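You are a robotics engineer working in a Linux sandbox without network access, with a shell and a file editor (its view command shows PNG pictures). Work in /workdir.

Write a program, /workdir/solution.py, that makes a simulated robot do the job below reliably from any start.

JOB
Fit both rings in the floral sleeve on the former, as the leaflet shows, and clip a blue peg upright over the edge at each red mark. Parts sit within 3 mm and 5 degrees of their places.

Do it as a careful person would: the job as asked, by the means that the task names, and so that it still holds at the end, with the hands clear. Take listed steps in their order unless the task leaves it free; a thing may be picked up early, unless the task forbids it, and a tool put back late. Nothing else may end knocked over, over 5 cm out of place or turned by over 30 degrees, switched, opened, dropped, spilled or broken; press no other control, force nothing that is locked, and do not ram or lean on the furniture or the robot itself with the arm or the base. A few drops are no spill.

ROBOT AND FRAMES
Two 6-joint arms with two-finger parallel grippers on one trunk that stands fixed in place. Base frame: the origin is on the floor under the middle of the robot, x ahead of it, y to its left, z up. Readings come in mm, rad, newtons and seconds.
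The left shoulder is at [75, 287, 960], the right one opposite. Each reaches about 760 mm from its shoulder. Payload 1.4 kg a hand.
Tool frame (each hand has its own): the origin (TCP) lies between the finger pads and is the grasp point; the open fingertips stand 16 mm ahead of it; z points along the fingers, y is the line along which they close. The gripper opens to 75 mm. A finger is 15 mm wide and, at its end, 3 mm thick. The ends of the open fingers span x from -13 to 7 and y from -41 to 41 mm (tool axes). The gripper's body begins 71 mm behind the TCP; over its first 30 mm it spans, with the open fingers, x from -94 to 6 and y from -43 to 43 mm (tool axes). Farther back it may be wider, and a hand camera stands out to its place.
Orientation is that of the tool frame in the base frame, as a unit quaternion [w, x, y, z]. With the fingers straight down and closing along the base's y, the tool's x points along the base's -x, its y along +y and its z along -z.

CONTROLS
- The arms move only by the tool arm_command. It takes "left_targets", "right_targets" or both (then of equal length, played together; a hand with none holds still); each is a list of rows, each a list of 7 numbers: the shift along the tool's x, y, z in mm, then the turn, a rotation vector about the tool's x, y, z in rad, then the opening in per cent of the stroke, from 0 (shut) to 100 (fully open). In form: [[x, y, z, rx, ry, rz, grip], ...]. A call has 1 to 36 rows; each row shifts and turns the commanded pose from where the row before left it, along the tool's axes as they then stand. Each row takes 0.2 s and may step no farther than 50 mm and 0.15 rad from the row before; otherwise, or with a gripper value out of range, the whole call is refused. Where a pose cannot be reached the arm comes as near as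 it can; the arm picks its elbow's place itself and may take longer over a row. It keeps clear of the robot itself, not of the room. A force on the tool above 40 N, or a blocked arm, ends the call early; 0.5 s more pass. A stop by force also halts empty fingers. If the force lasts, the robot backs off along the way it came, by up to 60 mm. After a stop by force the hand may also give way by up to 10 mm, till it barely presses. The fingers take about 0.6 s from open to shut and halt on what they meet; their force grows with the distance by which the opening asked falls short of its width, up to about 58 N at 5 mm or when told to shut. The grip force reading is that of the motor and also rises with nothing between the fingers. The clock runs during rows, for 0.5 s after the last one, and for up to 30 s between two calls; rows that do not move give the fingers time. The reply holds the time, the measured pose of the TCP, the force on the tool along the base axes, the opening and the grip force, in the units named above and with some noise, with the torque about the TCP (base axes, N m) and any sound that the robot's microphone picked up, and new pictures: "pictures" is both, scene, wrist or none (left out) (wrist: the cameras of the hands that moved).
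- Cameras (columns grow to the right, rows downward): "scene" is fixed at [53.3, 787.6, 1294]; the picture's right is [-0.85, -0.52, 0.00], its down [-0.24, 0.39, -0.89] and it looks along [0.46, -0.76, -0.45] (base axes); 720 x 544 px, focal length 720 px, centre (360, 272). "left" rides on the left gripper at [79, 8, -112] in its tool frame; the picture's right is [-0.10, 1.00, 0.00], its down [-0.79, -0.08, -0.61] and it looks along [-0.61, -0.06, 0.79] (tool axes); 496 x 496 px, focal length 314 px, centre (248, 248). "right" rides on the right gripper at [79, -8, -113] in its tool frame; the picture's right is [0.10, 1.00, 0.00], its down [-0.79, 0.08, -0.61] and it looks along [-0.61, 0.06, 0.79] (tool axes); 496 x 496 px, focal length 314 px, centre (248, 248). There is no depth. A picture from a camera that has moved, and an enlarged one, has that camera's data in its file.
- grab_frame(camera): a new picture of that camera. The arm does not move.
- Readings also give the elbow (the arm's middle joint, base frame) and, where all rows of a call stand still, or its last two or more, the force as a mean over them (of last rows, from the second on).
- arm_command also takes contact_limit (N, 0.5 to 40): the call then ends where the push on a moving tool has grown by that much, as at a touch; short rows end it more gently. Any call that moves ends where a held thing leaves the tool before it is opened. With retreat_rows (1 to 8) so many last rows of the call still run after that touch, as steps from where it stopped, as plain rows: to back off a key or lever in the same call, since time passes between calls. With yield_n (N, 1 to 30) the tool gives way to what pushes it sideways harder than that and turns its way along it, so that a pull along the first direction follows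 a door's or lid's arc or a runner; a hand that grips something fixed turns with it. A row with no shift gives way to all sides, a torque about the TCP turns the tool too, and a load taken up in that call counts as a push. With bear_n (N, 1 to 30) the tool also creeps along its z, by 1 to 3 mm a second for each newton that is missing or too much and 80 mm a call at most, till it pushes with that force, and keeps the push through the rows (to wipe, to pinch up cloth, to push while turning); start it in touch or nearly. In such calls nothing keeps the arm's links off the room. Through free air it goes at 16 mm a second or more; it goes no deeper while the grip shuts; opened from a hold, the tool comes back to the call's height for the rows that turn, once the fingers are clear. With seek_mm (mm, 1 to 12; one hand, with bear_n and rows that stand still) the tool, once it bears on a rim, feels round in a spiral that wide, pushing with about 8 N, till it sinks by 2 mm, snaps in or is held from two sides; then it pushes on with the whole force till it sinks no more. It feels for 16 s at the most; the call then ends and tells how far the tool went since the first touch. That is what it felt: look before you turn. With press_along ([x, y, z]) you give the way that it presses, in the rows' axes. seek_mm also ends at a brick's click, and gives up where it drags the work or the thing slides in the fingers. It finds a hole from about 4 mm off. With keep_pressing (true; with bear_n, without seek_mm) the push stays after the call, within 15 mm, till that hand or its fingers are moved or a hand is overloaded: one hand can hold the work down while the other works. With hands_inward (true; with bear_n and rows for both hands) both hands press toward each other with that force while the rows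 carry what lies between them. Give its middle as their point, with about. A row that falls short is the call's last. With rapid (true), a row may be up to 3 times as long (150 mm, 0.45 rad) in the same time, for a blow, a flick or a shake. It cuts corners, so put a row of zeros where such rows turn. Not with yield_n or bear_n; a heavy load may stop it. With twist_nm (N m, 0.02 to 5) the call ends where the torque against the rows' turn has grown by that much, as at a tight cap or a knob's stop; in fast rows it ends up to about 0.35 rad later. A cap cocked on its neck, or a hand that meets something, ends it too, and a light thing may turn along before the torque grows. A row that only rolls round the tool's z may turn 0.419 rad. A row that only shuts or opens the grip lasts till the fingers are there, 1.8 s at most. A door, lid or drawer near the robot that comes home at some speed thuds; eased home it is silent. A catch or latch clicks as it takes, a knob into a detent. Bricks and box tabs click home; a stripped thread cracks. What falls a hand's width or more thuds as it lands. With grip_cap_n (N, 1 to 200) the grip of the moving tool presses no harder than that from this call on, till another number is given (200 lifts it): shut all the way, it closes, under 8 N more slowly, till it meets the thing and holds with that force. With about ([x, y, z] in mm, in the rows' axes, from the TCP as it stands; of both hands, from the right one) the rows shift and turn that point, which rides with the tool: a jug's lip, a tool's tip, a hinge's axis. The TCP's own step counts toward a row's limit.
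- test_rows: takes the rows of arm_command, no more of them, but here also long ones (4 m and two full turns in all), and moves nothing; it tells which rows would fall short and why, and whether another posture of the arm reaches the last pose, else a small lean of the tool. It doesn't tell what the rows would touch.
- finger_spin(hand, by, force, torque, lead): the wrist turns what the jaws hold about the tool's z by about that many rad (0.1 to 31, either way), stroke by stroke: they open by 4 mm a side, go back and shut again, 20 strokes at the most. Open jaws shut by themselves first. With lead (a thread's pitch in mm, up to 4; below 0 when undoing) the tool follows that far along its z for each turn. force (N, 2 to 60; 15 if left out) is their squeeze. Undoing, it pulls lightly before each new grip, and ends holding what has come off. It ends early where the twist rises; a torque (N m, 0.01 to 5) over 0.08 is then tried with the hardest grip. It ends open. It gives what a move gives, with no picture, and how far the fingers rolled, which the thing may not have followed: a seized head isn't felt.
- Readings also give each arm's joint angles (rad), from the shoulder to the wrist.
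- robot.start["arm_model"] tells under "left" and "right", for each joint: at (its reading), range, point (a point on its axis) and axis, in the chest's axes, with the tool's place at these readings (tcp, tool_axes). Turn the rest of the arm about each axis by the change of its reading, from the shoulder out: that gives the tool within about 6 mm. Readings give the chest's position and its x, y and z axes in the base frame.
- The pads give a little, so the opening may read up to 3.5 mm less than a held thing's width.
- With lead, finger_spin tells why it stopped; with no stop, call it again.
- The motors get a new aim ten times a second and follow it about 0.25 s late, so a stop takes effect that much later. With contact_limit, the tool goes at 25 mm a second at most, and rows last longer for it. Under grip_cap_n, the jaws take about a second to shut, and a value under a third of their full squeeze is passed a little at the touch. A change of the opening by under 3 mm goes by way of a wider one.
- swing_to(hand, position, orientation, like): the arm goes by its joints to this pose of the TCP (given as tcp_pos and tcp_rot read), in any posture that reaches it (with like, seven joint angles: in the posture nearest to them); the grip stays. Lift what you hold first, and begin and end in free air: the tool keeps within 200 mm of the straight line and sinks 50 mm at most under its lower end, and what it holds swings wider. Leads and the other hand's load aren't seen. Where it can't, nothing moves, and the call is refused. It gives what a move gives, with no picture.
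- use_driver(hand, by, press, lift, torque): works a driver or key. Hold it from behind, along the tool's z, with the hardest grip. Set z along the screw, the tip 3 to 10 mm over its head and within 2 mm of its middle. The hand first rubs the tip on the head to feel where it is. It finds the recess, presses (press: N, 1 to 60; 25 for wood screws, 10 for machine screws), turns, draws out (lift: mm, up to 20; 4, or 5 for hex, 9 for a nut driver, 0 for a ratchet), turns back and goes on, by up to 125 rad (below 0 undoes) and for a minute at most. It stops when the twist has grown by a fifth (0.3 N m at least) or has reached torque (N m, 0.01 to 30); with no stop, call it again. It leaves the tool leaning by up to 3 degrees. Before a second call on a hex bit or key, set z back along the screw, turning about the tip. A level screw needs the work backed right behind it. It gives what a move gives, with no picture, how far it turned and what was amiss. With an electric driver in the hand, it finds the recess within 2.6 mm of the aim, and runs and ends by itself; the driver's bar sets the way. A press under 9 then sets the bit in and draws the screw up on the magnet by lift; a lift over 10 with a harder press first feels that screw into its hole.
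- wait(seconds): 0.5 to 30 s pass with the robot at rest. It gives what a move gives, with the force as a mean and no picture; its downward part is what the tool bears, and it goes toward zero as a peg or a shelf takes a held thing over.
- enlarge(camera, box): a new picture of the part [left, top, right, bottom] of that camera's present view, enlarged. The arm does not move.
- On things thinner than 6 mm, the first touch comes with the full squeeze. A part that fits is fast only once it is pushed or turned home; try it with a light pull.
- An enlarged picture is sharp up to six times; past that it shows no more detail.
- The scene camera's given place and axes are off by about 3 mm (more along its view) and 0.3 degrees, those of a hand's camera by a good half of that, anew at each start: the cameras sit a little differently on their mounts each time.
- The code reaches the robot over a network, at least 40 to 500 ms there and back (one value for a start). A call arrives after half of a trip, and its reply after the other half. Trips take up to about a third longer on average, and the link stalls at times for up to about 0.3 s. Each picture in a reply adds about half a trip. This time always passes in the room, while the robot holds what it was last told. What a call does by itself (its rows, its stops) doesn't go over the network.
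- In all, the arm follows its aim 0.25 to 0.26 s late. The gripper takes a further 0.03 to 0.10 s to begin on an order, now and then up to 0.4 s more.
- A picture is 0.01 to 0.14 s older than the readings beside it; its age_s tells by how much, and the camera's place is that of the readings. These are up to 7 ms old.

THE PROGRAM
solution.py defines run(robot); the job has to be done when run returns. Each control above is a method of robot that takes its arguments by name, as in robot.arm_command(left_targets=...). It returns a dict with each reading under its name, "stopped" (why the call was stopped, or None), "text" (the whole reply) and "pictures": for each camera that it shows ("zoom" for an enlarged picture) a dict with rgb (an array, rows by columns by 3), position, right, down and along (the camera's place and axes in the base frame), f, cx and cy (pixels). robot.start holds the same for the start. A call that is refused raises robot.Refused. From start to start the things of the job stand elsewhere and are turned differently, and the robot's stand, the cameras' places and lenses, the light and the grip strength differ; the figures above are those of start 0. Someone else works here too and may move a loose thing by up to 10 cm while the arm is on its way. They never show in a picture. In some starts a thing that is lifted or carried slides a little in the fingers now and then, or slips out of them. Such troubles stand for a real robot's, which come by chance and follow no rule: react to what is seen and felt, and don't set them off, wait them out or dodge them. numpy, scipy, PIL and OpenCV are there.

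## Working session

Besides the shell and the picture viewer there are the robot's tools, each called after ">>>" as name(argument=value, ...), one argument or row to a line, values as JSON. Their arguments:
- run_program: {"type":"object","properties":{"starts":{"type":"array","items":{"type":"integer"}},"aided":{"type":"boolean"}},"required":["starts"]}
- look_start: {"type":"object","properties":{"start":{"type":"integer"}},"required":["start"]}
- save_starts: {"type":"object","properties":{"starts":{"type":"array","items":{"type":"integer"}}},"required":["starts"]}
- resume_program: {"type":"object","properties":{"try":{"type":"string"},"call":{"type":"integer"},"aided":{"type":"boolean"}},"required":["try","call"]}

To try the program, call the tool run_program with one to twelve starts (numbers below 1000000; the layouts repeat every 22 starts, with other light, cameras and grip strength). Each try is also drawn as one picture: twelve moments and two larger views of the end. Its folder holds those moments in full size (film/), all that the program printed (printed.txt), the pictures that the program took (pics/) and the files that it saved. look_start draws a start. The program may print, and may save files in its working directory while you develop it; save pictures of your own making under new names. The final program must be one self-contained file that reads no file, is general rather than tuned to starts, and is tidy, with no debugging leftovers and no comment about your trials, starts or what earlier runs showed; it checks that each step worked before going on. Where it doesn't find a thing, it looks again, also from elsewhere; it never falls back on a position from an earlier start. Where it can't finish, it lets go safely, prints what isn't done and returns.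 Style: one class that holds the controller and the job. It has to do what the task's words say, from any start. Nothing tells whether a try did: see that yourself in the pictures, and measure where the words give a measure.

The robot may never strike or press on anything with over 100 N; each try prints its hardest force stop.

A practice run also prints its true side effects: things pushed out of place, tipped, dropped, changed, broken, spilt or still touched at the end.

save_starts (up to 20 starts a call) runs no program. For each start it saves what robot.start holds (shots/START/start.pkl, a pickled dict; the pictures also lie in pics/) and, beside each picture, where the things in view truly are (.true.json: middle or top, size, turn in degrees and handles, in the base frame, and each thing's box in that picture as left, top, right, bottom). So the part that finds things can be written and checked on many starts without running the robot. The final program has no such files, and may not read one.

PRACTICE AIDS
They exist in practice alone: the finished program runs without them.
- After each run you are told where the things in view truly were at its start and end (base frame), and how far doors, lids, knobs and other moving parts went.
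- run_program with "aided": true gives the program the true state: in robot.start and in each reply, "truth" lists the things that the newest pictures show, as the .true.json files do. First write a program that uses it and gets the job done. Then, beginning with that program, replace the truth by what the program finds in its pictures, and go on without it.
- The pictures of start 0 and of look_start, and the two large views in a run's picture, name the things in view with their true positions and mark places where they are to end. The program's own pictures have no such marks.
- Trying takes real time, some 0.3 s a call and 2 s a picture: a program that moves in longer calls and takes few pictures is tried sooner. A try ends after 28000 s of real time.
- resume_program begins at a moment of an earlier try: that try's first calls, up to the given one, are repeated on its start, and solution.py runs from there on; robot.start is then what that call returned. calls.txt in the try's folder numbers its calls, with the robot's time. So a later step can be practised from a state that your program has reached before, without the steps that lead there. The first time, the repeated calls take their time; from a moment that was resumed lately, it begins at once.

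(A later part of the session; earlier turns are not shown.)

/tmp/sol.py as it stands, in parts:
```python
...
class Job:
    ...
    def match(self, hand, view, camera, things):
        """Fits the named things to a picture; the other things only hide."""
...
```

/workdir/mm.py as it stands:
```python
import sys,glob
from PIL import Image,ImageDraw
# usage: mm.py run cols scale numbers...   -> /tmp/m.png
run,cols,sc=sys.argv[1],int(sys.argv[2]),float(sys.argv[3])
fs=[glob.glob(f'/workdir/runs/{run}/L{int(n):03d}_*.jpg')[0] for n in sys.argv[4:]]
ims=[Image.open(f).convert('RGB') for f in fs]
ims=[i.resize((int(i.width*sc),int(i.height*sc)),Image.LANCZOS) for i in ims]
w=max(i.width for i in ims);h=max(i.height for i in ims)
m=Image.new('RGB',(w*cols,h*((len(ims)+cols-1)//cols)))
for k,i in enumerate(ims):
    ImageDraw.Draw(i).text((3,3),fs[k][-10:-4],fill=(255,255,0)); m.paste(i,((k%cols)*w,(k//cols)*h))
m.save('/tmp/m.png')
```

>>> run_program(
  starts=[0,1,9,11],
  aided=true,
)

```text
start 0: the program ran to its end; ended at 914 s after 492 calls; force stops 0; side effects: none; picture: runs/026_start0/film.png
truly, at the start (base frame, mm): plain ring middle [529.0, 385.0, 767.0], turned -90.0 degrees; floral sleeve middle [634.0, 230.0, 807.0], turned -90.0 degrees; spoked ring middle [629.0, -200.0, 773.0], turned -90.0 degrees; blue peg middle [462.0, -96.0, 806.0], turned 0.0 degrees; blue peg middle [462.0, -127.0, 806.0], turned 0.0 degrees; blue peg middle [462.0, -158.0, 806.0], turned 0.0 degrees; blue peg middle [462.0, -189.0, 806.0], turned 0.0 degrees; blue peg middle [462.0, -220.0, 806.0], turned 0.0 degrees; blue peg middle [462.0, -251.0, 806.0], turned 0.0 degrees; blue peg middle [462.0, -282.0, 806.0], turned 0.0 degrees; blue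 peg middle [462.0, -313.0, 806.0], turned 0.0 degrees; blue peg middle [462.0, -344.0, 806.0], turned 0.0 degrees; blue peg lever middle [454.0, -344.0, 803.0], turned to 9.7 degrees (shut 0.0, open 15.0); blue peg lever middle [454.0, -313.0, 803.0], turned to 9.7 degrees (shut 0.0, open 15.0); blue peg lever middle [454.0, -282.0, 803.0], turned to 9.7 degrees (shut 0.0, open 15.0); blue peg lever middle [454.0, -251.0, 803.0], turned to 9.7 degrees (shut 0.0, open 15.0)
truly, at the end (base frame, mm): plain ring middle [635.0, 41.0, 775.0], turned -148.0 degrees; floral sleeve middle [634.0, 41.0, 833.0], turned -143.0 degrees; spoked ring middle [635.0, 40.0, 889.0], turned -91.0 degrees; blue peg middle [575.0, -10.0, 910.0], turned -34.0 degrees; blue peg middle [708.0, 11.0, 910.0], turned 97.0 degrees; blue peg middle [623.0, 117.0, 909.0], turned 104.0 degrees; blue peg middle [576.0, 91.0, 908.0], turned 155.0 degrees; blue peg middle [675.0, 107.0, 909.0], turned 122.0 degrees; blue peg middle [709.0, 66.0, 909.0], turned 110.0 degrees; blue peg middle [674.0, -28.0, 910.0], turned 67.0 degrees; blue peg middle [621.0, -37.0, 908.0], turned 66.0 degrees; blue peg middle [557.0, 42.0, 912.0], turned -105.0 degrees; blue peg lever middle [582.0, 86.0, 906.0], turned to 12.0 degrees (shut 0.0, open 15.0); blue peg lever middle [624.0, 110.0, 906.0], turned to 11.4 degrees (shut 0.0, open 15.0); blue peg lever middle [564.0, 41.0, 910.0], turned to 10.3 degrees (shut 0.0, open 15.0); blue peg lever middle [622.0, -29.0, 906.0], turned to 10.2 degrees (shut 0.0, open 15.0)
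truly, parts that move: blue peg lever turns from 0 (shut) to 15 (open) degrees: 9.7 at the start, 9.7 to 15 on the way, 15 at the end; blue peg lever turns from 0 (shut) to 15 (open) degrees: 9.7 at the start, 9.7 to 9.7 on the way, 9.7 at the end; blue peg lever turns from 0 (shut) to 15 (open) degrees: 9.7 at the start, 9.7 to 9.7 on the way, 9.7 at the end; blue peg lever turns from 0 (shut) to 15 (open) degrees: 9.7 at the start, 9.7 to 9.7 on the way, 9.7 at the end; blue peg lever turns from 0 (shut) to 15 (open) degrees: 9.7 at the start, 9.5 to 9.7 on the way, 9.5 at the end; blue peg lever turns from 0 (shut) to 15 (open) degrees: 9.7 at the start, 9.5 to 9.7 on the way, 9.5 at the end; blue peg lever turns from 0 (shut) to 15 (open) degrees: 9.7 at the start, 9.5 to 9.7 on the way, 9.5 at the end; blue peg lever turns from 0 (shut) to 15 (open) degrees: 9.7 at the start, 9.5 to 9.7 on the way, 9.5 at the end
fit_sleeve: the sleeve is not in its place
Not done: the sleeve is not in its place; the peg at mark 5 sits amiss; the peg at mark 9 sits amiss; the peg at mark 3 sits amiss.

start 1: the program ran to its end; ended at 822 s after 513 calls; force stops 0; side effects: none; picture: runs/026_start1/film.png
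truly, at the start (base frame, mm): plain ring middle [579.0, 285.0, 767.0], turned -90.0 degrees; floral sleeve middle [684.0, 130.0, 807.0], turned -90.0 degrees; spoked ring middle [679.0, -300.0, 773.0], turned -90.0 degrees; blue peg middle [512.0, -196.0, 806.0], turned 0.0 degrees; blue peg middle [512.0, -227.0, 806.0], turned 0.0 degrees; blue peg middle [512.0, -258.0, 806.0], turned 0.0 degrees; blue peg middle [512.0, -289.0, 806.0], turned 0.0 degrees; blue peg middle [512.0, -320.0, 806.0], turned 0.0 degrees; blue peg middle [512.0, -351.0, 806.0], turned 0.0 degrees; blue peg middle [512.0, -382.0, 806.0], turned 0.0 degrees; blue peg middle [512.0, -413.0, 806.0], turned 0.0 degrees; blue peg middle [512.0, -444.0, 806.0], turned 0.0 degrees; blue peg lever middle [504.0, -444.0, 803.0], turned to 9.7 degrees (shut 0.0, open 15.0); blue peg lever middle [504.0, -413.0, 803.0], turned to 9.7 degrees (shut 0.0, open 15.0); blue peg lever middle [504.0, -382.0, 803.0], turned to 9.7 degrees (shut 0.0, open 15.0); blue peg lever middle [504.0, -351.0, 803.0], turned to 9.7 degrees (shut 0.0, open 15.0)
truly, at the end (base frame, mm): plain ring middle [685.0, -59.0, 775.0], turned -140.0 degrees; floral sleeve middle [687.0, -62.0, 842.0], turned -123.0 degrees; spoked ring middle [685.0, -59.0, 888.0], turned -86.0 degrees; blue peg middle [621.0, -14.0, 906.0], turned -31.0 degrees; blue peg middle [665.0, 18.0, 913.0], turned -79.0 degrees; blue peg middle [720.0, 13.0, 918.0], turned -100.0 degrees; blue peg middle [756.0, -27.0, 921.0], turned -56.0 degrees; blue peg middle [759.0, -78.0, 925.0], turned -45.0 degrees; blue peg middle [728.0, -121.0, 925.0], turned -59.0 degrees; blue peg middle [678.0, -135.0, 924.0], turned -104.0 degrees; blue peg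 middle [630.0, -113.0, 921.0], turned -101.0 degrees; blue peg middle [607.0, -66.0, 920.0], turned 65.0 degrees; blue peg lever middle [667.0, 10.0, 910.0], turned to 7.8 degrees (shut 0.0, open 15.0); blue peg lever middle [627.0, -19.0, 904.0], turned to 9.8 degrees (shut 0.0, open 15.0); blue peg lever middle [614.0, -65.0, 917.0], turned to 2.7 degrees (shut 0.0, open 15.0); blue peg lever middle [717.0, 7.0, 916.0], turned to 3.7 degrees (shut 0.0, open 15.0)
truly, parts that move: blue peg lever turns from 0 (shut) to 15 (open) degrees: 9.7 at the start, 9.7 to 9.7 on the way, 9.7 at the end; blue peg lever turns from 0 (shut) to 15 (open) degrees: 9.7 at the start, 9.7 to 9.7 on the way, 9.7 at the end; blue peg lever turns from 0 (shut) to 15 (open) degrees: 9.7 at the start, 9.7 to 9.7 on the way, 9.7 at the end; blue peg lever turns from 0 (shut) to 15 (open) degrees: 9.7 at the start, 9.6 to 9.7 on the way, 9.6 at the end; blue peg lever turns from 0 (shut) to 15 (open) degrees: 9.7 at the start, 9.6 to 9.7 on the way, 9.6 at the end; blue peg lever turns from 0 (shut) to 15 (open) degrees: 9.7 at the start, 9.6 to 9.7 on the way, 9.6 at the end; blue peg lever turns from 0 (shut) to 15 (open) degrees: 9.7 at the start, 9.6 to 9.7 on the way, 9.6 at the end; blue peg lever turns from 0 (shut) to 15 (open) degrees: 9.7 at the start, 9.5 to 9.7 on the way, 9.5 at the end
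turn_former: the fingers missed the post
Not done: the sleeve is not in its place; the peg at mark 8 sits amiss; the peg at mark 2 sits amiss; the peg at mark 3 sits amiss.

start 9: the program ran to its end; ended at 906 s after 463 calls; force stops 0; side effects: none; picture: runs/026_start9/film.png
truly, at the start (base frame, mm): plain ring middle [479.0, 235.0, 767.0], turned -90.0 degrees; floral sleeve middle [584.0, 80.0, 807.0], turned -90.0 degrees; spoked ring middle [579.0, -350.0, 773.0], turned -90.0 degrees; blue peg middle [412.0, -246.0, 806.0], turned 0.0 degrees; blue peg middle [412.0, -277.0, 806.0], turned 0.0 degrees; blue peg middle [412.0, -308.0, 806.0], turned 0.0 degrees; blue peg middle [412.0, -370.0, 806.0], turned 0.0 degrees; blue peg middle [412.0, -432.0, 806.0], turned 0.0 degrees; blue peg middle [412.0, -463.0, 806.0], turned 0.0 degrees; blue peg middle [412.0, -494.0, 806.0], turned 0.0 degrees; blue peg lever middle [404.0, -494.0, 803.0], turned to 9.7 degrees (shut 0.0, open 15.0); blue peg lever middle [404.0, -463.0, 803.0], turned to 9.7 degrees (shut 0.0, open 15.0); blue peg lever middle [404.0, -432.0, 803.0], turned to 9.7 degrees (shut 0.0, open 15.0); blue peg lever middle [404.0, -401.0, 803.0], turned to 9.7 degrees (shut 0.0, open 15.0); blue peg lever middle [404.0, -370.0, 803.0], turned to 9.7 degrees (shut 0.0, open 15.0); blue peg lever middle [404.0, -339.0, 803.0], turned to 9.7 degrees (shut 0.0, open 15.0)
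truly, at the end (base frame, mm): plain ring middle [584.0, -109.0, 775.0], turned -138.0 degrees; floral sleeve middle [584.0, -108.0, 832.0], turned -119.0 degrees; spoked ring middle [585.0, -109.0, 889.0], turned -90.0 degrees; blue peg middle [525.0, -59.0, 908.0], turned 123.0 degrees; blue peg middle [571.0, -32.0, 908.0], turned 118.0 degrees; blue peg middle [624.0, -41.0, 908.0], turned 130.0 degrees; blue peg middle [659.0, -84.0, 908.0], turned -82.0 degrees; blue peg middle [658.0, -137.0, 909.0], turned -177.0 degrees; blue peg middle [623.0, -177.0, 909.0], turned 167.0 degrees; blue peg middle [571.0, -186.0, 909.0], turned 157.0 degrees; blue peg middle [525.0, -159.0, 910.0], turned 131.0 degrees; blue peg middle [507.0, -109.0, 912.0], turned 146.0 degrees; blue peg lever middle [572.0, -40.0, 905.0], turned to 11.8 degrees (shut 0.0, open 15.0); blue peg lever middle [531.0, -64.0, 905.0], turned to 11.9 degrees (shut 0.0, open 15.0); blue peg lever middle [620.0, -48.0, 906.0], turned to 10.9 degrees (shut 0.0, open 15.0); blue peg lever middle [530.0, -154.0, 907.0], turned to 9.8 degrees (shut 0.0, open 15.0)
truly, parts that move: blue peg lever turns from 0 (shut) to 15 (open) degrees: 9.7 at the start, 9.7 to 9.7 on the way, 9.7 at the end; blue peg lever turns from 0 (shut) to 15 (open) degrees: 9.7 at the start, 9.7 to 9.7 on the way, 9.7 at the end; blue peg lever turns from 0 (shut) to 15 (open) degrees: 9.7 at the start, 9.7 to 9.7 on the way, 9.7 at the end; blue peg lever turns from 0 (shut) to 15 (open) degrees: 9.7 at the start, 9.6 to 9.7 on the way, 9.6 at the end; blue peg lever turns from 0 (shut) to 15 (open) degrees: 9.7 at the start, 9.6 to 9.7 on the way, 9.6 at the end; blue peg lever turns from 0 (shut) to 15 (open) degrees: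 9.7 at the start, 9.6 to 9.7 on the way, 9.6 at the end; blue peg lever turns from 0 (shut) to 15 (open) degrees: 9.7 at the start, 9.6 to 9.7 on the way, 9.6 at the end; blue peg lever turns from 0 (shut) to 15 (open) degrees: 9.7 at the start, 9.5 to 9.7 on the way, 9.5 at the end
Not done: the sleeve is not in its place; the peg at mark 5 sits amiss; the peg at mark 6 sits amiss.

start 11: the program ran to its end; ended at 767 s after 452 calls; force stops 0; side effects: none; picture: runs/026_start11/film.png
truly, at the start (base frame, mm): plain ring middle [579.0, 385.0, 767.0], turned -90.0 degrees; floral sleeve middle [684.0, 230.0, 807.0], turned -90.0 degrees; spoked ring middle [679.0, -200.0, 773.0], turned -90.0 degrees; blue peg middle [512.0, -96.0, 806.0], turned 0.0 degrees; blue peg middle [512.0, -127.0, 806.0], turned 0.0 degrees; blue peg middle [512.0, -158.0, 806.0], turned 0.0 degrees; blue peg middle [512.0, -189.0, 806.0], turned 0.0 degrees; blue peg middle [512.0, -220.0, 806.0], turned 0.0 degrees; blue peg middle [512.0, -251.0, 806.0], turned 0.0 degrees; blue peg middle [512.0, -282.0, 806.0], turned 0.0 degrees; blue peg middle [512.0, -313.0, 806.0], turned 0.0 degrees; blue peg middle [512.0, -344.0, 806.0], turned 0.0 degrees; blue peg lever middle [504.0, -96.0, 803.0], turned to 9.7 degrees (shut 0.0, open 15.0); blue peg lever middle [504.0, -127.0, 803.0], turned to 9.7 degrees (shut 0.0, open 15.0); blue peg lever middle [504.0, -344.0, 803.0], turned to 9.7 degrees (shut 0.0, open 15.0); blue peg lever middle [504.0, -313.0, 803.0], turned to 9.7 degrees (shut 0.0, open 15.0)
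truly, at the end (base frame, mm): plain ring middle [685.0, 41.0, 776.0], turned -146.0 degrees; floral sleeve middle [685.0, 41.0, 832.0], turned -134.0 degrees; spoked ring middle [685.0, 40.0, 889.0], turned -91.0 degrees; blue peg middle [625.0, -10.0, 908.0], turned -16.0 degrees; blue peg middle [758.0, 13.0, 908.0], turned 83.0 degrees; blue peg middle [672.0, 118.0, 908.0], turned 110.0 degrees; blue peg middle [626.0, 92.0, 908.0], turned 129.0 degrees; blue peg middle [725.0, 108.0, 909.0], turned 88.0 degrees; blue peg middle [759.0, 66.0, 908.0], turned 96.0 degrees; blue peg middle [723.0, -28.0, 908.0], turned 58.0 degrees; blue peg middle [670.0, -37.0, 909.0], turned 89.0 degrees; blue peg middle [607.0, 39.0, 909.0], turned 128.0 degrees; blue peg lever middle [632.0, 87.0, 906.0], turned to 12.0 degrees (shut 0.0, open 15.0); blue peg lever middle [673.0, 110.0, 905.0], turned to 11.9 degrees (shut 0.0, open 15.0); blue peg lever middle [615.0, 39.0, 906.0], turned to 11.4 degrees (shut 0.0, open 15.0); blue peg lever middle [721.0, 101.0, 906.0], turned to 11.0 degrees (shut 0.0, open 15.0)
truly, parts that move: blue peg lever turns from 0 (shut) to 15 (open) degrees: 9.7 at the start, 9.5 to 9.7 on the way, 9.5 at the end; blue peg lever turns from 0 (shut) to 15 (open) degrees: 9.7 at the start, 9.6 to 9.7 on the way, 9.6 at the end; blue peg lever turns from 0 (shut) to 15 (open) degrees: 9.7 at the start, 9.6 to 15 on the way, 15 at the end; blue peg lever turns from 0 (shut) to 15 (open) degrees: 9.7 at the start, 9.5 to 9.7 on the way, 9.5 at the end; blue peg lever turns from 0 (shut) to 15 (open) degrees: 9.7 at the start, 9.5 to 9.7 on the way, 9.5 at the end; blue peg lever turns from 0 (shut) to 15 (open) degrees: 9.7 at the start, 9.5 to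 9.7 on the way, 9.5 at the end; blue peg lever turns from 0 (shut) to 15 (open) degrees: 9.7 at the start, 9.6 to 9.7 on the way, 9.6 at the end; blue peg lever turns from 0 (shut) to 15 (open) degrees: 9.7 at the start, 9.6 to 9.7 on the way, 9.6 at the end
Not done: the sleeve is not in its place.
```

```bash
cd /workdir && for s in 0 1 9 11; do echo == $s; grep -n "CREEP\|TROUBLE\|SURPRISE\|WIDE" runs/026_start$s/log.txt | cut -c1-170; awk '/TRUE/{t=$0} /#####/{print t; print $0}' runs/026_start$s/log.txt | grep -v "^$" | cut -c1-150 | tail -34; done
```

```text
== 0
96:[85 t123] TROUBLE the sleeve is not in its place
607:[468 t753] CREEP start sleeve 4.43 4:+6.36 5:+3.73 6:-2.33 7:+4.55 8:+5.17 0:+1.86 1:+2.93 2:+2.06 3:+1.71
610:[470 t785] CREEP wait sleeve 5.0 4:+6.62 5:+3.97 6:-0.44 7:+5.06 8:+6.02 0:+2.31 1:+3.35 2:+2.35 3:+2.03
613:[472 t817] CREEP wait sleeve 5.32 4:+6.70 5:+4.12 6:-0.16 7:+5.16 8:+6.16 0:+2.49 1:+3.51 2:+2.53 3:+2.15
616:[474 t850] CREEP wait sleeve 5.46 4:+6.69 5:+4.24 6:+0.05 7:+5.42 8:+6.18 0:+2.55 1:+3.60 2:+2.53 3:+2.22
619:[482 t880] CREEP air sleeve 5.62 4:+6.70 5:+4.29 6:+2.76 7:+5.44 8:+6.25 0:+2.61 1:+3.59 2:+2.54 3:+2.31
622:[490 t910] CREEP air sleeve 5.71 4:+6.58 5:+4.34 6:+2.98 7:+5.43 8:+6.28 0:+2.60 1:+3.64 2:+2.54 3:+2.24
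628:[492 t910] WIDE
[40 t66] ##### fit_sleeve
[113 t162] ##### fit_spoked_ring
[147 t210] TRUE sleeve [634.0, 40.0, 829.0] ring [634.  40. 888.] 
[147 t210] ##### turn_former right 2 3.49
[158 t228] TRUE sleeve [633.0, 41.0, 829.0] ring [633.  41. 888.] 
[158 t228] ##### clip_peg right 4
[188 t273] TRUE sleeve [633.0, 40.0, 829.0] ring [633.  40. 889.] 4:+1.5
[188 t273] ##### turn_former left 2 2.09
[198 t296] TRUE sleeve [635.0, 39.0, 829.0] ring [635.  40. 888.] 2:+1.5
[198 t296] ##### clip_peg left 5
[225 t335] TRUE sleeve [635.0, 39.0, 829.0] ring [636.  40. 888.] 4:+1.5 5:-0.5
[225 t335] ##### clip_peg right 6
[253 t384] TRUE sleeve [636.0, 39.0, 829.0] ring [636.  40. 888.] 4:+1.5 5:-0.5 6:-0.5
[253 t384] ##### turn_former right 0 3.49
[262 t400] TRUE sleeve [633.0, 40.0, 829.0] ring [633.  41. 888.] 3:+2.5 4:-0.5 5:-0.5
[262 t400] ##### clip_peg right 7
[290 t443] TRUE sleeve [633.0, 40.0, 829.0] ring [633.  41. 888.] 4:+2.5 5:+0.5 6:-0.5 7:+1.5
[290 t443] ##### turn_former left 0 2.09
[299 t465] TRUE sleeve [634.0, 41.0, 830.0] ring [635.  41. 888.] 2:+2.5 3:+0.5 4:-0.5 5:+1.5
[299 t465] ##### clip_peg left 8
[322 t500] TRUE sleeve [634.0, 40.0, 830.0] ring [635.  41. 888.] 4:+2.5 5:+0.5 6:-0.5 7:+1.5 8:+1.5
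[322 t500] ##### clip_peg right 0
[344 t542] TRUE sleeve [634.0, 40.0, 830.0] ring [635.  41. 888.] 0:+0.5 4:+3.5 5:+0.5 6:+0.5 7:+2.5 8:+1.5
[344 t542] ##### turn_former right 1 3.49
[358 t563] TRUE sleeve [631.0, 41.0, 830.0] ring [632.  42. 888.] 3:+3.5 4:+1.5 5:+0.5 6:+2.5 7:+1.5 8:+0.5
[358 t563] ##### clip_peg right 1
[388 t610] TRUE sleeve [632.0, 41.0, 831.0] ring [633.  42. 889.] 0:+1.5 1:+1.5 4:+4.5 5:+2.5 6:+1.5 7:+3.5 8:+2.5
[388 t610] ##### turn_former left 1 2.09
[398 t634] TRUE sleeve [635.0, 41.0, 832.0] ring [635.  40. 889.] 2:+5.5 3:+2.5 4:+1.5 5:+3.5 6:+3.5 7:+2.5 8:+2.5
[398 t634] ##### clip_peg left 2
[432 t687] TRUE sleeve [635.0, 41.0, 833.0] ring [635.  40. 889.] 0:+3.5 1:+2.5 2:+2.5 4:+6.5 5:+3.5 6:+2.5 7:+4.5 8:+3.5
[432 t687] ##### clip_peg right 3
[466 t746] TRUE sleeve [634.0, 41.0, 833.0] ring [635.  40. 889.] 0:+3.5 1:+3.5 2:+3.5 3:+2.5 4:+6.5 5:+4.5 6:+2.5 7:+4.5 8:+4.5
[466 t746] ##### experiment
== 1
115:[116 t138] TROUBLE the fingers missed the post
120:[121 t143] WIDE
611:[466 t629] SURPRISE left [-0.39 -0.86  0.52] [-0.    0.27  0.54]
654:[489 t660] CREEP start sleeve 3.84 4:+4.26 5:+2.43 6:+1.62 7:+2.34 8:+1.96 0:+1.54 1:+2.05 2:+1.30 3:+1.25
658:[491 t693] CREEP wait sleeve 4.02 4:+4.26 5:+2.43 6:+1.62 7:+2.35 8:+1.96 0:+1.54 1:+2.05 2:+2.35 3:+1.21
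662:[493 t726] CREEP wait sleeve 3.9 4:+4.26 5:+2.43 6:+1.62 7:+3.12 8:+1.96 0:+1.54 1:+2.05 2:+2.97 3:+1.19
666:[495 t759] CREEP wait sleeve 3.7 4:+4.26 5:+2.43 6:+1.62 7:+3.93 8:+1.96 0:+1.54 1:+2.05 2:+4.34 3:+1.14
670:[503 t788] CREEP air sleeve 3.54 4:+4.26 5:+2.43 6:+1.62 7:+4.60 8:+1.96 0:+1.54 1:+2.05 2:+4.67 3:+1.09
674:[511 t817] CREEP air sleeve 3.46 4:+4.26 5:+2.43 6:+1.62 7:+5.30 8:+1.96 0:+1.54 1:+2.05 2:+6.64 3:+1.00
[35 t46] ##### fit_sleeve
[64 t79] ##### fit_spoked_ring
[101 t120] TRUE sleeve [685.0, -61.0, 829.0] ring [684. -60. 888.] 
[101 t120] ##### turn_former right 2 2.97
[128 t154] TRUE sleeve [683.0, -60.0, 829.0] ring [683. -59. 888.] 
[128 t154] ##### clip_peg right 4
[150 t184] TRUE sleeve [683.0, -60.0, 829.0] ring [683. -59. 888.] 4:+0.5
[150 t184] ##### turn_former left 2 2.18
[164 t207] TRUE sleeve [684.0, -59.0, 829.0] ring [685. -59. 888.] 3:+0.5
[164 t207] ##### clip_peg right 5
[199 t252] TRUE sleeve [685.0, -59.0, 829.0] ring [685. -59. 888.] 4:+0.5 5:-0.5
[199 t252] ##### clip_peg right 6
[227 t289] TRUE sleeve [685.0, -59.0, 829.0] ring [685. -59. 888.] 4:+0.5 5:+0.5 6:+0.5
[227 t289] ##### turn_former right 0 2.97
[237 t305] TRUE sleeve [682.0, -59.0, 829.0] ring [682. -59. 888.] 2:+1.5 3:+0.5 4:+0.5
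[237 t305] ##### clip_peg right 7
[256 t336] TRUE sleeve [682.0, -59.0, 829.0] ring [682. -59. 888.] 4:+1.5 5:+0.5 6:+0.5 7:+0.5
[256 t336] ##### turn_former left 0 2.18
[266 t355] TRUE sleeve [684.0, -59.0, 830.0] ring [685. -59. 888.] 3:+1.5 4:+0.5 5:+0.5 6:+1.5
[266 t355] ##### clip_peg right 8
[300 t399] TRUE sleeve [684.0, -60.0, 830.0] ring [685. -59. 888.] 4:+2.5 5:+1.5 6:+1.5 7:+1.5 8:+1.5
[300 t399] ##### clip_peg right 0
[330 t438] TRUE sleeve [684.0, -60.0, 830.0] ring [685. -59. 888.] 0:+0.5 4:+2.5 5:+1.5 6:+1.5 7:+2.5 8:+1.5
[330 t438] ##### turn_former right 1 2.97
[339 t453] TRUE sleeve [682.0, -58.0, 831.0] ring [683. -59. 888.] 2:+3.5 3:+1.5 4:+2.5 5:+2.5 6:+2.5 7:+1.5
[339 t453] ##### clip_peg right 1
[359 t484] TRUE sleeve [682.0, -58.0, 831.0] ring [683. -59. 888.] 0:+1.5 1:+0.5 4:+3.5 5:+2.5 6:+2.5 7:+2.5 8:+2.5
[359 t484] ##### turn_former left 1 2.18
[371 t505] TRUE sleeve [685.0, -58.0, 831.0] ring [686. -59. 888.] 0:+1.5 3:+4.5 4:+2.5 5:+2.5 6:+2.5 7:+2.5 8:+1.5
[371 t505] ##### clip_peg right 2
[404 t555] TRUE sleeve [685.0, -58.0, 832.0] ring [686. -59. 888.] 0:+1.5 1:+1.5 2:+0.5 4:+4.5 5:+3.5 6:+2.5 7:+2.5 8:+2.5
[404 t555] ##### clip_peg right 3
[487 t653] TRUE sleeve [687.0, -62.0, 842.0] ring [685. -59. 888.] 0:+15.5 1:+12.5 2:+7.5 3:+0.5 4:+14.5 5:+15.5 6:+18.5 7:+19.5 8:+19.5
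[487 t653] ##### experiment
== 9
25:[30 t49] WIDE
26:[30 t49] SURPRISE left [ -7.62   8.51 -14.48] [1.63 1.69 0.12]
30:[31 t49] SURPRISE right [-0.87  2.63 -0.32] [ 0.06 -0.03 -0.18]
465:[358 t583] SURPRISE right [-0.28 -0.54 -2.43] [-0.06  0.18 -0.1 ]
601:[439 t744] CREEP start sleeve 4.2 4:+6.63 5:+3.74 6:+2.47 7:+4.00 8:+3.74 0:+2.97 1:+2.69 2:+1.83 3:+2.64
604:[441 t776] CREEP wait sleeve 4.59 4:+6.64 5:+3.77 6:+2.46 7:+4.09 8:+3.78 0:+3.09 1:+2.81 2:+1.91 3:+2.47
607:[443 t809] CREEP wait sleeve 4.67 4:+6.65 5:+3.98 6:+2.41 7:+4.26 8:+3.82 0:+3.10 1:+2.90 2:+1.90 3:+2.30
610:[445 t841] CREEP wait sleeve 4.76 4:+6.65 5:+3.97 6:+2.59 7:+4.33 8:+3.88 0:+3.12 1:+2.88 2:+1.88 3:+2.43
613:[453 t872] CREEP air sleeve 4.7 4:+6.61 5:+4.02 6:+2.54 7:+4.41 8:+3.88 0:+3.09 1:+2.81 2:+1.78 3:+2.34
616:[461 t902] CREEP air sleeve 4.72 4:+6.64 5:+4.06 6:+2.54 7:+4.49 8:+3.86 0:+3.06 1:+2.77 2:+1.75 3:+2.33
[52 t78] ##### fit_sleeve
[104 t148] ##### fit_spoked_ring
[147 t207] TRUE sleeve [585.0, -111.0, 829.0] ring [ 585. -110.  889.] 
[147 t207] ##### turn_former right 2 2.79
[157 t228] TRUE sleeve [585.0, -111.0, 829.0] ring [ 585. -110.  888.] 
[157 t228] ##### clip_peg right 4
[182 t269] TRUE sleeve [585.0, -111.0, 829.0] ring [ 585. -110.  888.] 4:+1.5
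[182 t269] ##### turn_former left 2 2.09
[197 t297] TRUE sleeve [585.0, -109.0, 829.0] ring [ 585. -109.  888.] 3:+1.5
[197 t297] ##### clip_peg right 5
[231 t355] TRUE sleeve [585.0, -110.0, 829.0] ring [ 585. -109.  888.] 4:+1.5 5:+0.5
[231 t355] ##### clip_peg right 6
[251 t392] TRUE sleeve [586.0, -110.0, 829.0] ring [ 585. -109.  888.] 4:+1.5 5:+0.5 6:-0.5
[251 t392] ##### turn_former right 0 2.79
[259 t410] TRUE sleeve [582.0, -109.0, 829.0] ring [ 583. -109.  888.] 2:+2.5 3:+1.5 4:+0.5
[259 t410] ##### clip_peg right 7
[291 t462] TRUE sleeve [582.0, -110.0, 829.0] ring [ 583. -109.  888.] 4:+2.5 5:+1.5 6:+0.5 7:+0.5
[291 t462] ##### turn_former left 0 2.09
[304 t488] TRUE sleeve [584.0, -109.0, 830.0] ring [ 585. -109.  888.] 3:+2.5 4:+1.5 5:+0.5 6:+1.5
[304 t488] ##### clip_peg right 8
[332 t537] TRUE sleeve [584.0, -109.0, 830.0] ring [ 585. -109.  888.] 4:+2.5 5:+1.5 6:+0.5 7:+1.5 8:+1.5
[332 t537] ##### clip_peg right 0
[356 t577] TRUE sleeve [584.0, -109.0, 831.0] ring [ 585. -109.  888.] 0:+1.5 4:+4.5 5:+2.5 6:+1.5 7:+2.5 8:+2.5
[356 t577] ##### turn_former right 1 2.79
[365 t596] TRUE sleeve [584.0, -108.0, 831.0] ring [ 585. -109.  888.] 2:+5.5 3:+3.5 4:+2.5 5:+2.5 6:+2.5 7:+1.5
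[365 t596] ##### clip_peg right 1
[389 t636] TRUE sleeve [584.0, -108.0, 831.0] ring [ 585. -109.  888.] 0:+2.5 1:+1.5 4:+5.5 5:+3.5 6:+2.5 7:+2.5 8:+2.5
[389 t636] ##### turn_former left 1 2.09
[398 t658] TRUE sleeve [584.0, -108.0, 832.0] ring [ 585. -109.  889.] 0:+2.5 3:+5.5 4:+4.5 5:+2.5 6:+2.5 7:+3.5 8:+2.5
[398 t658] ##### clip_peg right 2
[420 t703] TRUE sleeve [584.0, -108.0, 832.0] ring [ 585. -109.  889.] 0:+2.5 1:+2.5 2:+1.5 4:+6.5 5:+4.5 6:+2.5 8:+3.5
[420 t703] ##### clip_peg right 3
[437 t737] TRUE sleeve [584.0, -108.0, 832.0] ring [ 585. -109.  889.] 0:+2.5 1:+2.5 2:+2.5 3:+2.5 4:+6.5 5:+4.5 6:+3.5 7:+3.5 8:+3.5
[437 t737] ##### experiment
== 11
426:[321 t439] SURPRISE left [2.24 0.17 0.06] [0.02 0.   0.13]
576:[427 t610] CREEP start sleeve 4.43 4:+3.48 5:+2.72 6:-0.19 7:+3.09 8:+3.99 0:+1.01 1:+2.74 2:+1.70 3:+2.22
579:[429 t642] CREEP wait sleeve 4.69 4:+3.41 5:+2.79 6:-0.34 7:+3.20 8:+4.35 0:+1.11 1:+2.81 2:+1.70 3:+2.23
582:[431 t674] CREEP wait sleeve 4.73 4:+3.44 5:+2.78 6:+0.10 7:+3.55 8:+4.38 0:+1.12 1:+2.80 2:+1.71 3:+2.26
585:[433 t706] CREEP wait sleeve 4.81 4:+3.46 5:+2.85 6:+0.13 7:+3.58 8:+4.56 0:+1.22 1:+2.84 2:+1.71 3:+2.29
588:[441 t734] CREEP air sleeve 4.91 4:+3.44 5:+2.83 6:+0.44 7:+3.66 8:+4.49 0:+1.24 1:+2.81 2:+1.72 3:+2.25
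591:[450 t765] CREEP air sleeve 4.96 4:+3.45 5:+2.85 6:+0.60 7:+3.59 8:+4.42 0:+1.23 1:+2.91 2:+1.66 3:+2.29
[37 t46] ##### fit_sleeve
[66 t78] ##### fit_spoked_ring
[104 t120] TRUE sleeve [684.0, 39.0, 829.0] ring [684.  40. 888.] 
[104 t120] ##### turn_former right 2 3.49
[114 t136] TRUE sleeve [683.0, 41.0, 829.0] ring [683.  41. 888.] 
[114 t136] ##### clip_peg right 4
[140 t169] TRUE sleeve [684.0, 40.0, 829.0] ring [683.  41. 888.] 4:-0.5
[140 t169] ##### turn_former left 2 2.09
[150 t190] TRUE sleeve [685.0, 41.0, 829.0] ring [685.  41. 888.] 2:-0.5
[150 t190] ##### clip_peg left 5
[174 t219] TRUE sleeve [685.0, 40.0, 829.0] ring [686.  41. 888.] 4:-0.5 5:-1.5
[174 t219] ##### clip_peg right 6
[197 t255] TRUE sleeve [686.0, 40.0, 829.0] ring [685.  41. 888.] 4:-0.5 5:-1.5 6:+0.5
[197 t255] ##### turn_former right 0 3.49
[215 t280] TRUE sleeve [683.0, 39.0, 829.0] ring [683.  39. 888.] 4:-0.5 5:-0.5 6:+0.5
[215 t280] ##### clip_peg right 7
[242 t322] TRUE sleeve [683.0, 38.0, 829.0] ring [683.  39. 888.] 4:+0.5 5:-0.5 6:+1.5 7:+0.5
[242 t322] ##### turn_former left 0 2.09
[255 t346] TRUE sleeve [685.0, 41.0, 830.0] ring [686.  41. 888.] 2:+0.5 3:-0.5 4:+1.5 5:+0.5
[255 t346] ##### clip_peg left 8
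[276 t372] TRUE sleeve [685.0, 41.0, 830.0] ring [686.  41. 888.] 4:+0.5 5:-0.5 6:+1.5 7:+0.5 8:+0.5
[276 t372] ##### clip_peg right 0
[310 t424] TRUE sleeve [685.0, 40.0, 830.0] ring [686.  41. 888.] 0:-0.5 4:+0.5 5:-0.5 6:+1.5 7:+0.5 8:+0.5
[310 t424] ##### turn_former right 1 3.49
[321 t439] TRUE sleeve [681.0, 42.0, 830.0] ring [682.  42. 888.] 3:+1.5 4:+0.5 5:+1.5 6:+1.5 7:+0.5 8:+0.5
[321 t439] ##### clip_peg right 1
[349 t488] TRUE sleeve [681.0, 42.0, 831.0] ring [682.  42. 888.] 0:+0.5 1:+1.5 4:+1.5 5:+0.5 6:+2.5 7:+1.5 8:+1.5
[349 t488] ##### turn_former left 1 2.09
[359 t509] TRUE sleeve [685.0, 42.0, 831.0] ring [685.  40. 889.] 2:+2.5 3:+1.5 4:+2.5 5:+1.5 6:+1.5 7:+0.5 8:+1.5
[359 t509] ##### clip_peg left 2
[391 t551] TRUE sleeve [685.0, 41.0, 832.0] ring [685.  40. 889.] 0:+1.5 1:+2.5 2:+1.5 4:+3.5 5:+2.5 6:+3.5 7:+2.5 8:+2.5
[391 t551] ##### clip_peg right 3
[425 t604] TRUE sleeve [685.0, 41.0, 832.0] ring [685.  40. 889.] 0:+2.5 1:+3.5 2:+2.5 3:+2.5 4:+3.5 5:+2.5 6:+3.5 7:+2.5 8:+2.5
[425 t604] ##### experiment
```

```bash
cd /workdir && cat > cr3.py <<'EOF'
import re,sys,collections,numpy as np
st=collections.defaultdict(lambda:[0,0,0,0,0])
for run in sys.argv[1:]:
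    L=open(f'runs/{run}/log.txt').read().split('\n')
    last={};lt=None;ev=[];step=None;skip=False;marks=set()
    for l in L:
        m=re.match(r'\[(\d+) t(\d+)\] (.*)',l)
        if not m: continue
        n,t,x=int(m[1]),int(m[2]),m[3]
        if x.startswith('#####'):
            step=x.split()[1]; cur=int(x.split()[3]) if step=='clip_peg' else None; ev.append(step)
        elif x.startswith('grip'):
            ev.append('grip'); skip=step=='turn_former'
        elif x.startswith('turned'): skip=False; ev.append('turned')
        elif x.startswith('peg error 22'): ev.append('e22')
        elif x.startswith('peg error 0'): ev.append('e0')
        elif x.startswith('peg placed'): ev.append('placed')
        elif x.startswith('CREEP'): ev.append('creep')
        elif x.startswith('TRUE') and not skip:
            z={int(a):float(b) for a,b in re.findall(r'(\d):([+-][\d.]+)',x)}
            if step=='clip_peg': z.pop(cur,None)
            if lt is not None and t>lt:
                key=' '.join(ev) or 'none:'+step
                d=[z[k]-last[k] for k in z if k in last]
                if d and max(np.abs(d))<2.5:
                    s=st[key]; s[0]+=sum(d); s[1]+=len(d); s[2]+=len(d)*(t-lt); s[3]+=1
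            if lt is None or t>lt: last=z; lt=t; ev=[]
for k,s in sorted(st.items(),key=lambda kv:-kv[1][0]): print(f'{k:40s} sum {s[0]:5.1f} n {s[1]:4d} events {s[3]:3d} per event {s[0]/s[1]:.3f} per 100 s {100*s[0]/s[2]:.2f}  dt {s[2]/s[1]:.1f}')
EOF
python3 cr3.py 026_start0 026_start1 026_start9 026_start11; sed -n '/clip_peg right 3/,/experiment/p' runs/026_start1/log.txt | grep -v "  L" | cut -c1-150
```

```text
grip turned clip_peg                     sum  30.0 n   84 events  20 per event 0.357 per 100 s 1.62  dt 22.0
e22                                      sum  29.0 n  199 events  45 per event 0.146 per 100 s 2.75  dt 5.3
e0                                       sum  14.0 n  210 events  47 per event 0.067 per 100 s 1.59  dt 4.2
grip                                     sum   9.0 n  188 events  39 per event 0.048 per 100 s 0.38  dt 12.6
none:clip_peg                            sum   2.0 n  142 events  32 per event 0.014 per 100 s 0.28  dt 5.1
grip turned                              sum   1.0 n    3 events   1 per event 0.333 per 100 s 2.56  dt 13.0
placed clip_peg                          sum   0.0 n   47 events  12 per event 0.000 per 100 s 0.00  dt 9.9
placed turn_former                       sum   0.0 n   64 events  16 per event 0.000 per 100 s 0.00  dt 8.1
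placed experiment                        sum   0.0 n   32 events   4 per event 0.000 per 100 s 0.00  dt 6.8
creep                                    sum   0.0 n  180 events  20 per event 0.000 per 100 s 0.00  dt 31.4
placed                                   sum   0.0 n    8 events   1 per event 0.000 per 100 s 0.00  dt 6.0
[404 t555] ##### clip_peg right 3
[404 t555] slide 0 -136.0 -205.0 -85.0 20.0
[406 t563] TRUE sleeve [685.0, -58.0, 832.0] ring [686. -59. 888.] 0:+1.5 1:+1.5 2:+0.5 4:+4.5 5:+3.5 6:+2.5 7:+2.5 8:+2.5
[408 t565]    settled 1 [1.  0.2 0.2] [-0.1 -0.  -0. ]
[409 t566] grip 6.2 56.1
[411 t568]    settled 1 [ 0.5 -0.2  0.8] [-0.2  0.8 -0. ]
[413 t570] fetch right 0 50.0 -80.0
[415 t573] TRUE sleeve [685.0, -58.0, 832.0] ring [686. -59. 889.] 0:+1.5 1:+1.5 2:+1.5 4:+4.5 5:+3.5 6:+3.5 7:+3.5 8:+2.5
[416 t574]    settled 0 [ 0.6  1.3 -1.1] [-0.2 -0.   0.5]
[417 t575] grip 5.4 56.2
[420 t583] TRUE sleeve [685.0, -58.0, 832.0] ring [686. -59. 889.] 0:+1.5 1:+1.5 2:+1.5 3:+33.5 4:+4.5 5:+3.5 6:+3.5 7:+3.5 8:+2.5
[421 t583] TRUE sleeve [685.0, -58.0, 832.0] ring [686. -59. 889.] 0:+1.5 1:+1.5 2:+1.5 3:+33.5 4:+4.5 5:+3.5 6:+3.5 7:+3.5 8:+2.5
[425 t588]    settled 3 [ 0.1 -0.2 -0.7] [ 0.1 -0.3 -0.1]
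[426 t588] TRUE sleeve [685.0, -58.0, 832.0] ring [686. -59. 889.] 0:+1.5 1:+1.5 2:+1.5 3:+23.5 4:+4.5 5:+3.5 6:+3.5 7:+3.5 8:+2.5
[427 t588] TRUE sleeve [685.0, -58.0, 832.0] ring [686. -59. 889.] 0:+1.5 1:+1.5 2:+1.5 3:+23.5 4:+4.5 5:+3.5 6:+3.5 7:+3.5 8:+2.5
[427 t588] peg error 22 [-1.64  1.34 -0.44] [0.1  0.33 0.1 ]
[429 t592]    settled 2 [ 0.1 -1.1  2.6] [-0.1  0.   0.1]
[430 t592] TRUE sleeve [685.0, -58.0, 832.0] ring [686. -59. 889.] 0:+1.5 1:+1.5 2:+1.5 3:+21.5 4:+4.5 5:+3.5 6:+3.5 7:+3.5 8:+2.5
[430 t592] peg error 22 [-0.14  1.12 -2.54] [-0.07 -0.01  0.09]
[435 t597]    settled 4 [-1.3 -2.1  3.6] [-0.1  0.1  0.1]
[436 t597] TRUE sleeve [685.0, -58.0, 832.0] ring [686. -59. 889.] 0:+2.5 1:+1.5 2:+1.5 3:-1.5 4:+4.5 5:+3.5 6:+3.5 7:+3.5 8:+3.5
[436 t597] peg error 0 [ 1.15  2.08 -3.57] [ 0.11 -0.1   0.03]
[437 t599]    settled 1 [-0.8 -1.   0.9] [0.2 0.1 0.2]
[438 t599] TRUE sleeve [685.0, -58.0, 832.0] ring [686. -59. 889.] 0:+2.5 1:+2.5 2:+1.5 3:+0.5 4:+4.5 5:+3.5 6:+3.5 7:+3.5 8:+3.5
[439 t599] TRUE sleeve [685.0, -58.0, 832.0] ring [686. -59. 889.] 0:+2.5 1:+2.5 2:+1.5 3:+0.5 4:+4.5 5:+3.5 6:+3.5 7:+3.5 8:+3.5
[439 t599] peg error 0 [ 0.45  1.44 -1.44] [-0.12 -0.29 -0.1 ]
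[443 t604]    settled 4 [-1.5 -1.3  3.2] [-0.   0.1  0.3]
[444 t604] TRUE sleeve [685.0, -58.0, 832.0] ring [686. -59. 889.] 0:+2.5 1:+2.5 2:+1.5 3:-1.5 4:+4.5 5:+3.5 6:+3.5 7:+3.5 8:+3.5
[444 t604] peg error 0 [ 1.35  1.02 -3.2 ] [-0.01 -0.08 -0.19]
[446 t607]    settled 2 [-0.5  0.4  0.5] [0.4 0.1 0.4]
[447 t607] TRUE sleeve [685.0, -58.0, 832.0] ring [686. -59. 889.] 0:+2.5 1:+2.5 2:+1.5 3:+1.5 4:+4.5 5:+3.5 6:+3.5 7:+3.5 8:+3.5
[448 t607] TRUE sleeve [685.0, -58.0, 832.0] ring [686. -59. 889.] 0:+2.5 1:+2.5 2:+1.5 3:+1.5 4:+4.5 5:+3.5 6:+3.5 7:+3.5 8:+3.5
[448 t607] peg error 0 [ 0.42  0.02 -0.97] [-0.32 -0.08 -0.36]
[451 t612] TRUE sleeve [685.0, -64.0, 846.0] ring [685. -59. 888.] 0:+14.5 1:+7.5 2:+5.5 3:+8.5 4:+20.5 5:+23.5 6:+26.5 7:+25.5 8:+21.5
[452 t612] TRUE sleeve [685.0, -64.0, 846.0] ring [685. -59. 888.] 0:+14.5 1:+7.5 2:+5.5 3:+8.5 4:+20.5 5:+23.5 6:+26.5 7:+25.5 8:+21.5
[452 t612] placed spoked [ 0.59 -0.55  0.17] 0.22 163 0.74
[452 t612] placed sleeve [-0.71  1.53  3.26] 1.12 57 0.7
[452 t612] peg placed 3 [-1.08 -1.27  0.26] [ 3.13 -3.81  0.88] 74 0.5
[454 t618] TRUE sleeve [685.0, -64.0, 846.0] ring [685. -59. 888.] 0:+14.5 1:+7.5 2:+5.5 3:+8.5 4:+20.5 5:+23.5 6:+26.5 7:+25.5 8:+21.5
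[460 t624]    settled 5 [-1.7 -2.   6.8] [ 0.4 -0.2  0.1]
[461 t625] grip 7.0 56.4
[465 t629]    settled 4 [-1.7 -1.3  1.9] [-0.   0.1  0.1]
[466 t629] TRUE sleeve [687.0, -62.0, 843.0] ring [685. -59. 889.] 0:+17.5 1:+10.5 2:+6.5 3:-3.5 4:+13.5 5:+15.5 6:+19.5 7:+21.5 8:+22.5
[466 t629] SURPRISE left [-0.39 -0.86  0.52] [-0.    0.27  0.54]
[466 t629] peg error 0 [ 2.61 -1.58 -2.92] [-1.29 -2.09 -0.08]
[470 t634]    settled 4 [-1.9 -1.4  2.2] [-0.1  0.3  0.1]
[471 t634] TRUE sleeve [686.0, -62.0, 842.0] ring [685. -59. 888.] 0:+14.5 1:+8.5 2:+6.5 3:-2.5 4:+14.5 5:+16.5 6:+19.5 7:+19.5 8:+19.5
[471 t634] SLID
[472 t634] TRUE sleeve [686.0, -62.0, 842.0] ring [685. -59. 888.] 0:+14.5 1:+8.5 2:+6.5 3:-2.5 4:+14.5 5:+16.5 6:+18.5 7:+19.5 8:+19.5
[472 t634] peg error 0 [ 0.95  1.27 -3.83] [1.34 2.18 0.19]
[476 t641]    settled 4 [-1.8 -0.6  2.1] [0.2 0.1 0.2]
[477 t641] TRUE sleeve [687.0, -62.0, 842.0] ring [685. -59. 889.] 0:+16.5 1:+9.5 2:+6.5 3:-0.5 4:+13.5 5:+15.5 6:+18.5 7:+20.5 8:+20.5
[477 t641] peg error 0 [ 1.49  1.16 -1.94] [-0.16 -0.07 -0.07]
[481 t647]    settled 4 [-0.6 -0.7  0.2] [ 0.4 -0.3  0.3]
[482 t647] TRUE sleeve [686.0, -62.0, 842.0] ring [685. -59. 888.] 0:+14.5 1:+8.5 2:+6.5 3:+1.5 4:+14.5 5:+16.5 6:+18.5 7:+19.5 8:+18.5
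[483 t647] TRUE sleeve [686.0, -62.0, 842.0] ring [685. -59. 888.] 0:+14.5 1:+8.5 2:+6.5 3:+1.5 4:+14.5 5:+16.5 6:+18.5 7:+19.5 8:+18.5
[483 t647] peg error 0 [ 0.33  0.91 -0.31] [-0.43  0.09 -0.33]
[486 t653] TRUE sleeve [687.0, -62.0, 842.0] ring [685. -59. 888.] 0:+15.5 1:+12.5 2:+7.5 3:+0.5 4:+14.5 5:+15.5 6:+18.5 7:+19.5 8:+19.5
[487 t653] TRUE sleeve [687.0, -62.0, 842.0] ring [685. -59. 888.] 0:+15.5 1:+12.5 2:+7.5 3:+0.5 4:+14.5 5:+15.5 6:+18.5 7:+19.5 8:+19.5
[487 t653] placed spoked [-0.16  0.14  0.15] 0.17 173 0.83
[487 t653] placed sleeve [-2.13  0.47  3.5 ] 0.86 55 0.65
[487 t653] peg placed 3 [ 1.1   1.32 -1.19] [-0.57  2.83  0.45] 76 0.75
[487 t653] === saved before_experiment
```

```bash
cd /workdir && grep -n "^\[44[3-9] \|^\[45[0-4] " runs/026_start1/log.txt | grep -v TRUE | cut -c1-190; awk '$1>=443 && $1<=453' runs/026_start1/sends.txt | cut -c1-220; sed -n 446,453p runs/026_start1/calls.txt
```

```text
580:[443 t604]    settled 4 [-1.5 -1.3  3.2] [-0.   0.1  0.3]
582:[444 t604]   L163l sc0.72 [ 0.   0.1 -0. ][-0.   0.1  0.1] board:83/0.96 former:134/0.85 sleeve:142/0.90 spoked:203/0.90 8:46/0.83 7:20/0.95 5:78/0.85 4:44/0.93 3:40/0.93 2:51/0.82 1:48/
583:[444 t604]   L163l sc0.78 [0.4 0.1 0.1][ 0.  -0.   0.1] load:43/0.98
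584:[444 t604] peg error 0 [ 1.35  1.02 -3.2 ] [-0.01 -0.08 -0.19]
585:[446 t607]    settled 2 [-0.5  0.4  0.5] [0.4 0.1 0.4]
587:[447 t607]   L164r sc0.73 [-0.  -0.2 -0.4][-0.  -0.  -0.1] board:188/0.85 former:65/0.85 sleeve:74/0.93 spoked:174/0.90 8:36/0.94 7:7/0.86 3:64/0.98 2:54/0.93 1:20/0.85
588:[447 t607]   L164r sc0.67 [-0.   0.1 -0.1][-0.  -0.   0.1] load:66/0.86
590:[448 t607]   L165l sc0.71 [ 0.1  0.1 -0.2][-0. -0. -0.] board:87/0.99 former:136/0.85 sleeve:141/0.89 spoked:219/0.87 8:46/0.83 7:22/0.95 6:4/0.75 5:79/0.81 4:45/0.93 3:40/0.93 2:51/0.80
591:[448 t607]   L165l sc0.80 [-0.2 -0.2  0.1][-0.   0.   0.1] load:44/0.98
592:[448 t607] peg error 0 [ 0.42  0.02 -0.97] [-0.32 -0.08 -0.36]
594:[451 t612]   L166l sc0.47 [-0.1 -0.2  0.1][ 0.  -0.  -0.1] board:155/0.96 former:213/0.76 sleeve:211/0.50 spoked:238/0.78 8:49/0.35 7:32/0.31 6:18/0.44 5:78/0.28 4:45/0.53 3:40/0.28 2:51
595:[451 t612]   L167l sc0.53 [0.1 0.2 0.4][ 0.   0.  -0.1] board:154/0.98 former:217/0.76 sleeve:211/0.64 spoked:255/0.77 8:53/0.36 7:25/0.44 6:16/0.38 5:83/0.64 4:44/0.52 3:38/0.55 2:61/0.
597:[452 t612]   L168r sc0.51 [ 1.2 -0.7  0.3][ 0.1  0.  -0. ] board:187/0.87 former:71/0.62 sleeve:57/0.70 spoked:163/0.74 8:20/0.45 7:4/0.25 4:1/0.00 3:67/0.46 2:57/0.39 1:34/0.38 0:74/0.5
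598:[452 t612]   L169r sc0.56 [ 0.7 -1.2  1.1][ 0.   0.1 -0.1] board:189/0.85 former:74/0.73 sleeve:52/0.71 spoked:162/0.74 8:18/0.72 7:4/0.25 4:12/0.33 3:65/0.83 2:58/0.59 1:32/0.47 0:88/0.
599:[452 t612] placed spoked [ 0.59 -0.55  0.17] 0.22 163 0.74
600:[452 t612] placed sleeve [-0.71  1.53  3.26] 1.12 57 0.7
601:[452 t612] peg placed 3 [-1.08 -1.27  0.26] [ 3.13 -3.81  0.88] 74 0.5
603:[454 t618]   L170r sc0.55 [-0.2  0.8 -0.7][-0.   0.2  0.1] board:194/0.87 former:43/0.93 sleeve:58/0.64 spoked:180/0.86 8:30/0.40 7:4/0.50 4:21/0.24 3:77/0.45 2:55/0.44 1:43/0.49 0:90/0.
604:[454 t618]   L171r sc0.63 [-1.7 -0.5 -0.8][ 0.1  0.2 -0.1] board:194/0.87 former:53/0.89 sleeve:57/0.60 spoked:177/0.87 8:33/0.67 7:5/0.60 4:22/0.45 3:80/0.85 2:59/0.93 1:34/0.97 0:79/0.
443 1 1 604.5 0.42279 0.82194 0.96346 0.44265 1.24701 -0.4282 0.42568 0.81538 1.00189 0.42379 1.25118 -0.43098 -0.7 -0.5 -0.9 0.02 -0.05 -0.01
445 1 1 606.3 0.4199 0.81982 0.96536 0.44394 1.25054 -0.43466 0.42457 0.81507 0.99779 0.43268 1.25475 -0.43458 -2.2 -0.7 -1.0 0.0 0.0 -0.02
446 1 1 607.1 0.4216 0.8196 0.96823 0.43215 1.24337 -0.4269 0.42479 0.81497 0.99677 0.42188 1.25087 -0.42554 2.1 0.4 0.1 0.03 0.02 -0.01
449 1 1 610.4 0.4216 0.8196 0.96823 0.43215 1.24337 -0.4269 0.42579 0.81485 0.99638 0.42157 1.25104 -0.42603 2.0 0.3 0.6 -0.02 -0.03 -0.01
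450 1 3 611.6 0.42233 0.84493 0.85894 0.54432 1.24626 -0.42768 0.42472 0.80975 0.91407 0.50724 1.25073 -0.4261 -2.4 -1.6 -0.6 0.0 -0.01 0.01
453 1 4 617.5 0.42312 0.89535 0.73959 0.66293 1.28737 -0.36887 0.42758 0.85487 0.79587 0.64104 1.29224 -0.36493 0.1 0.2 0.8 -0.02 0.04 -0.02
446 607.1 s arm_command
447 607.2 s grab_frame
448 608.2 s enlarge
449 610.4 s arm_command
450 611.6 s arm_command
451 611.6 s enlarge
452 614.0 s grab_frame
453 617.5 s arm_command
```

```bash
cd /workdir && python3 mm.py 026_start1 2 1.3 165 166 164 168
```

```text
(no output)
```

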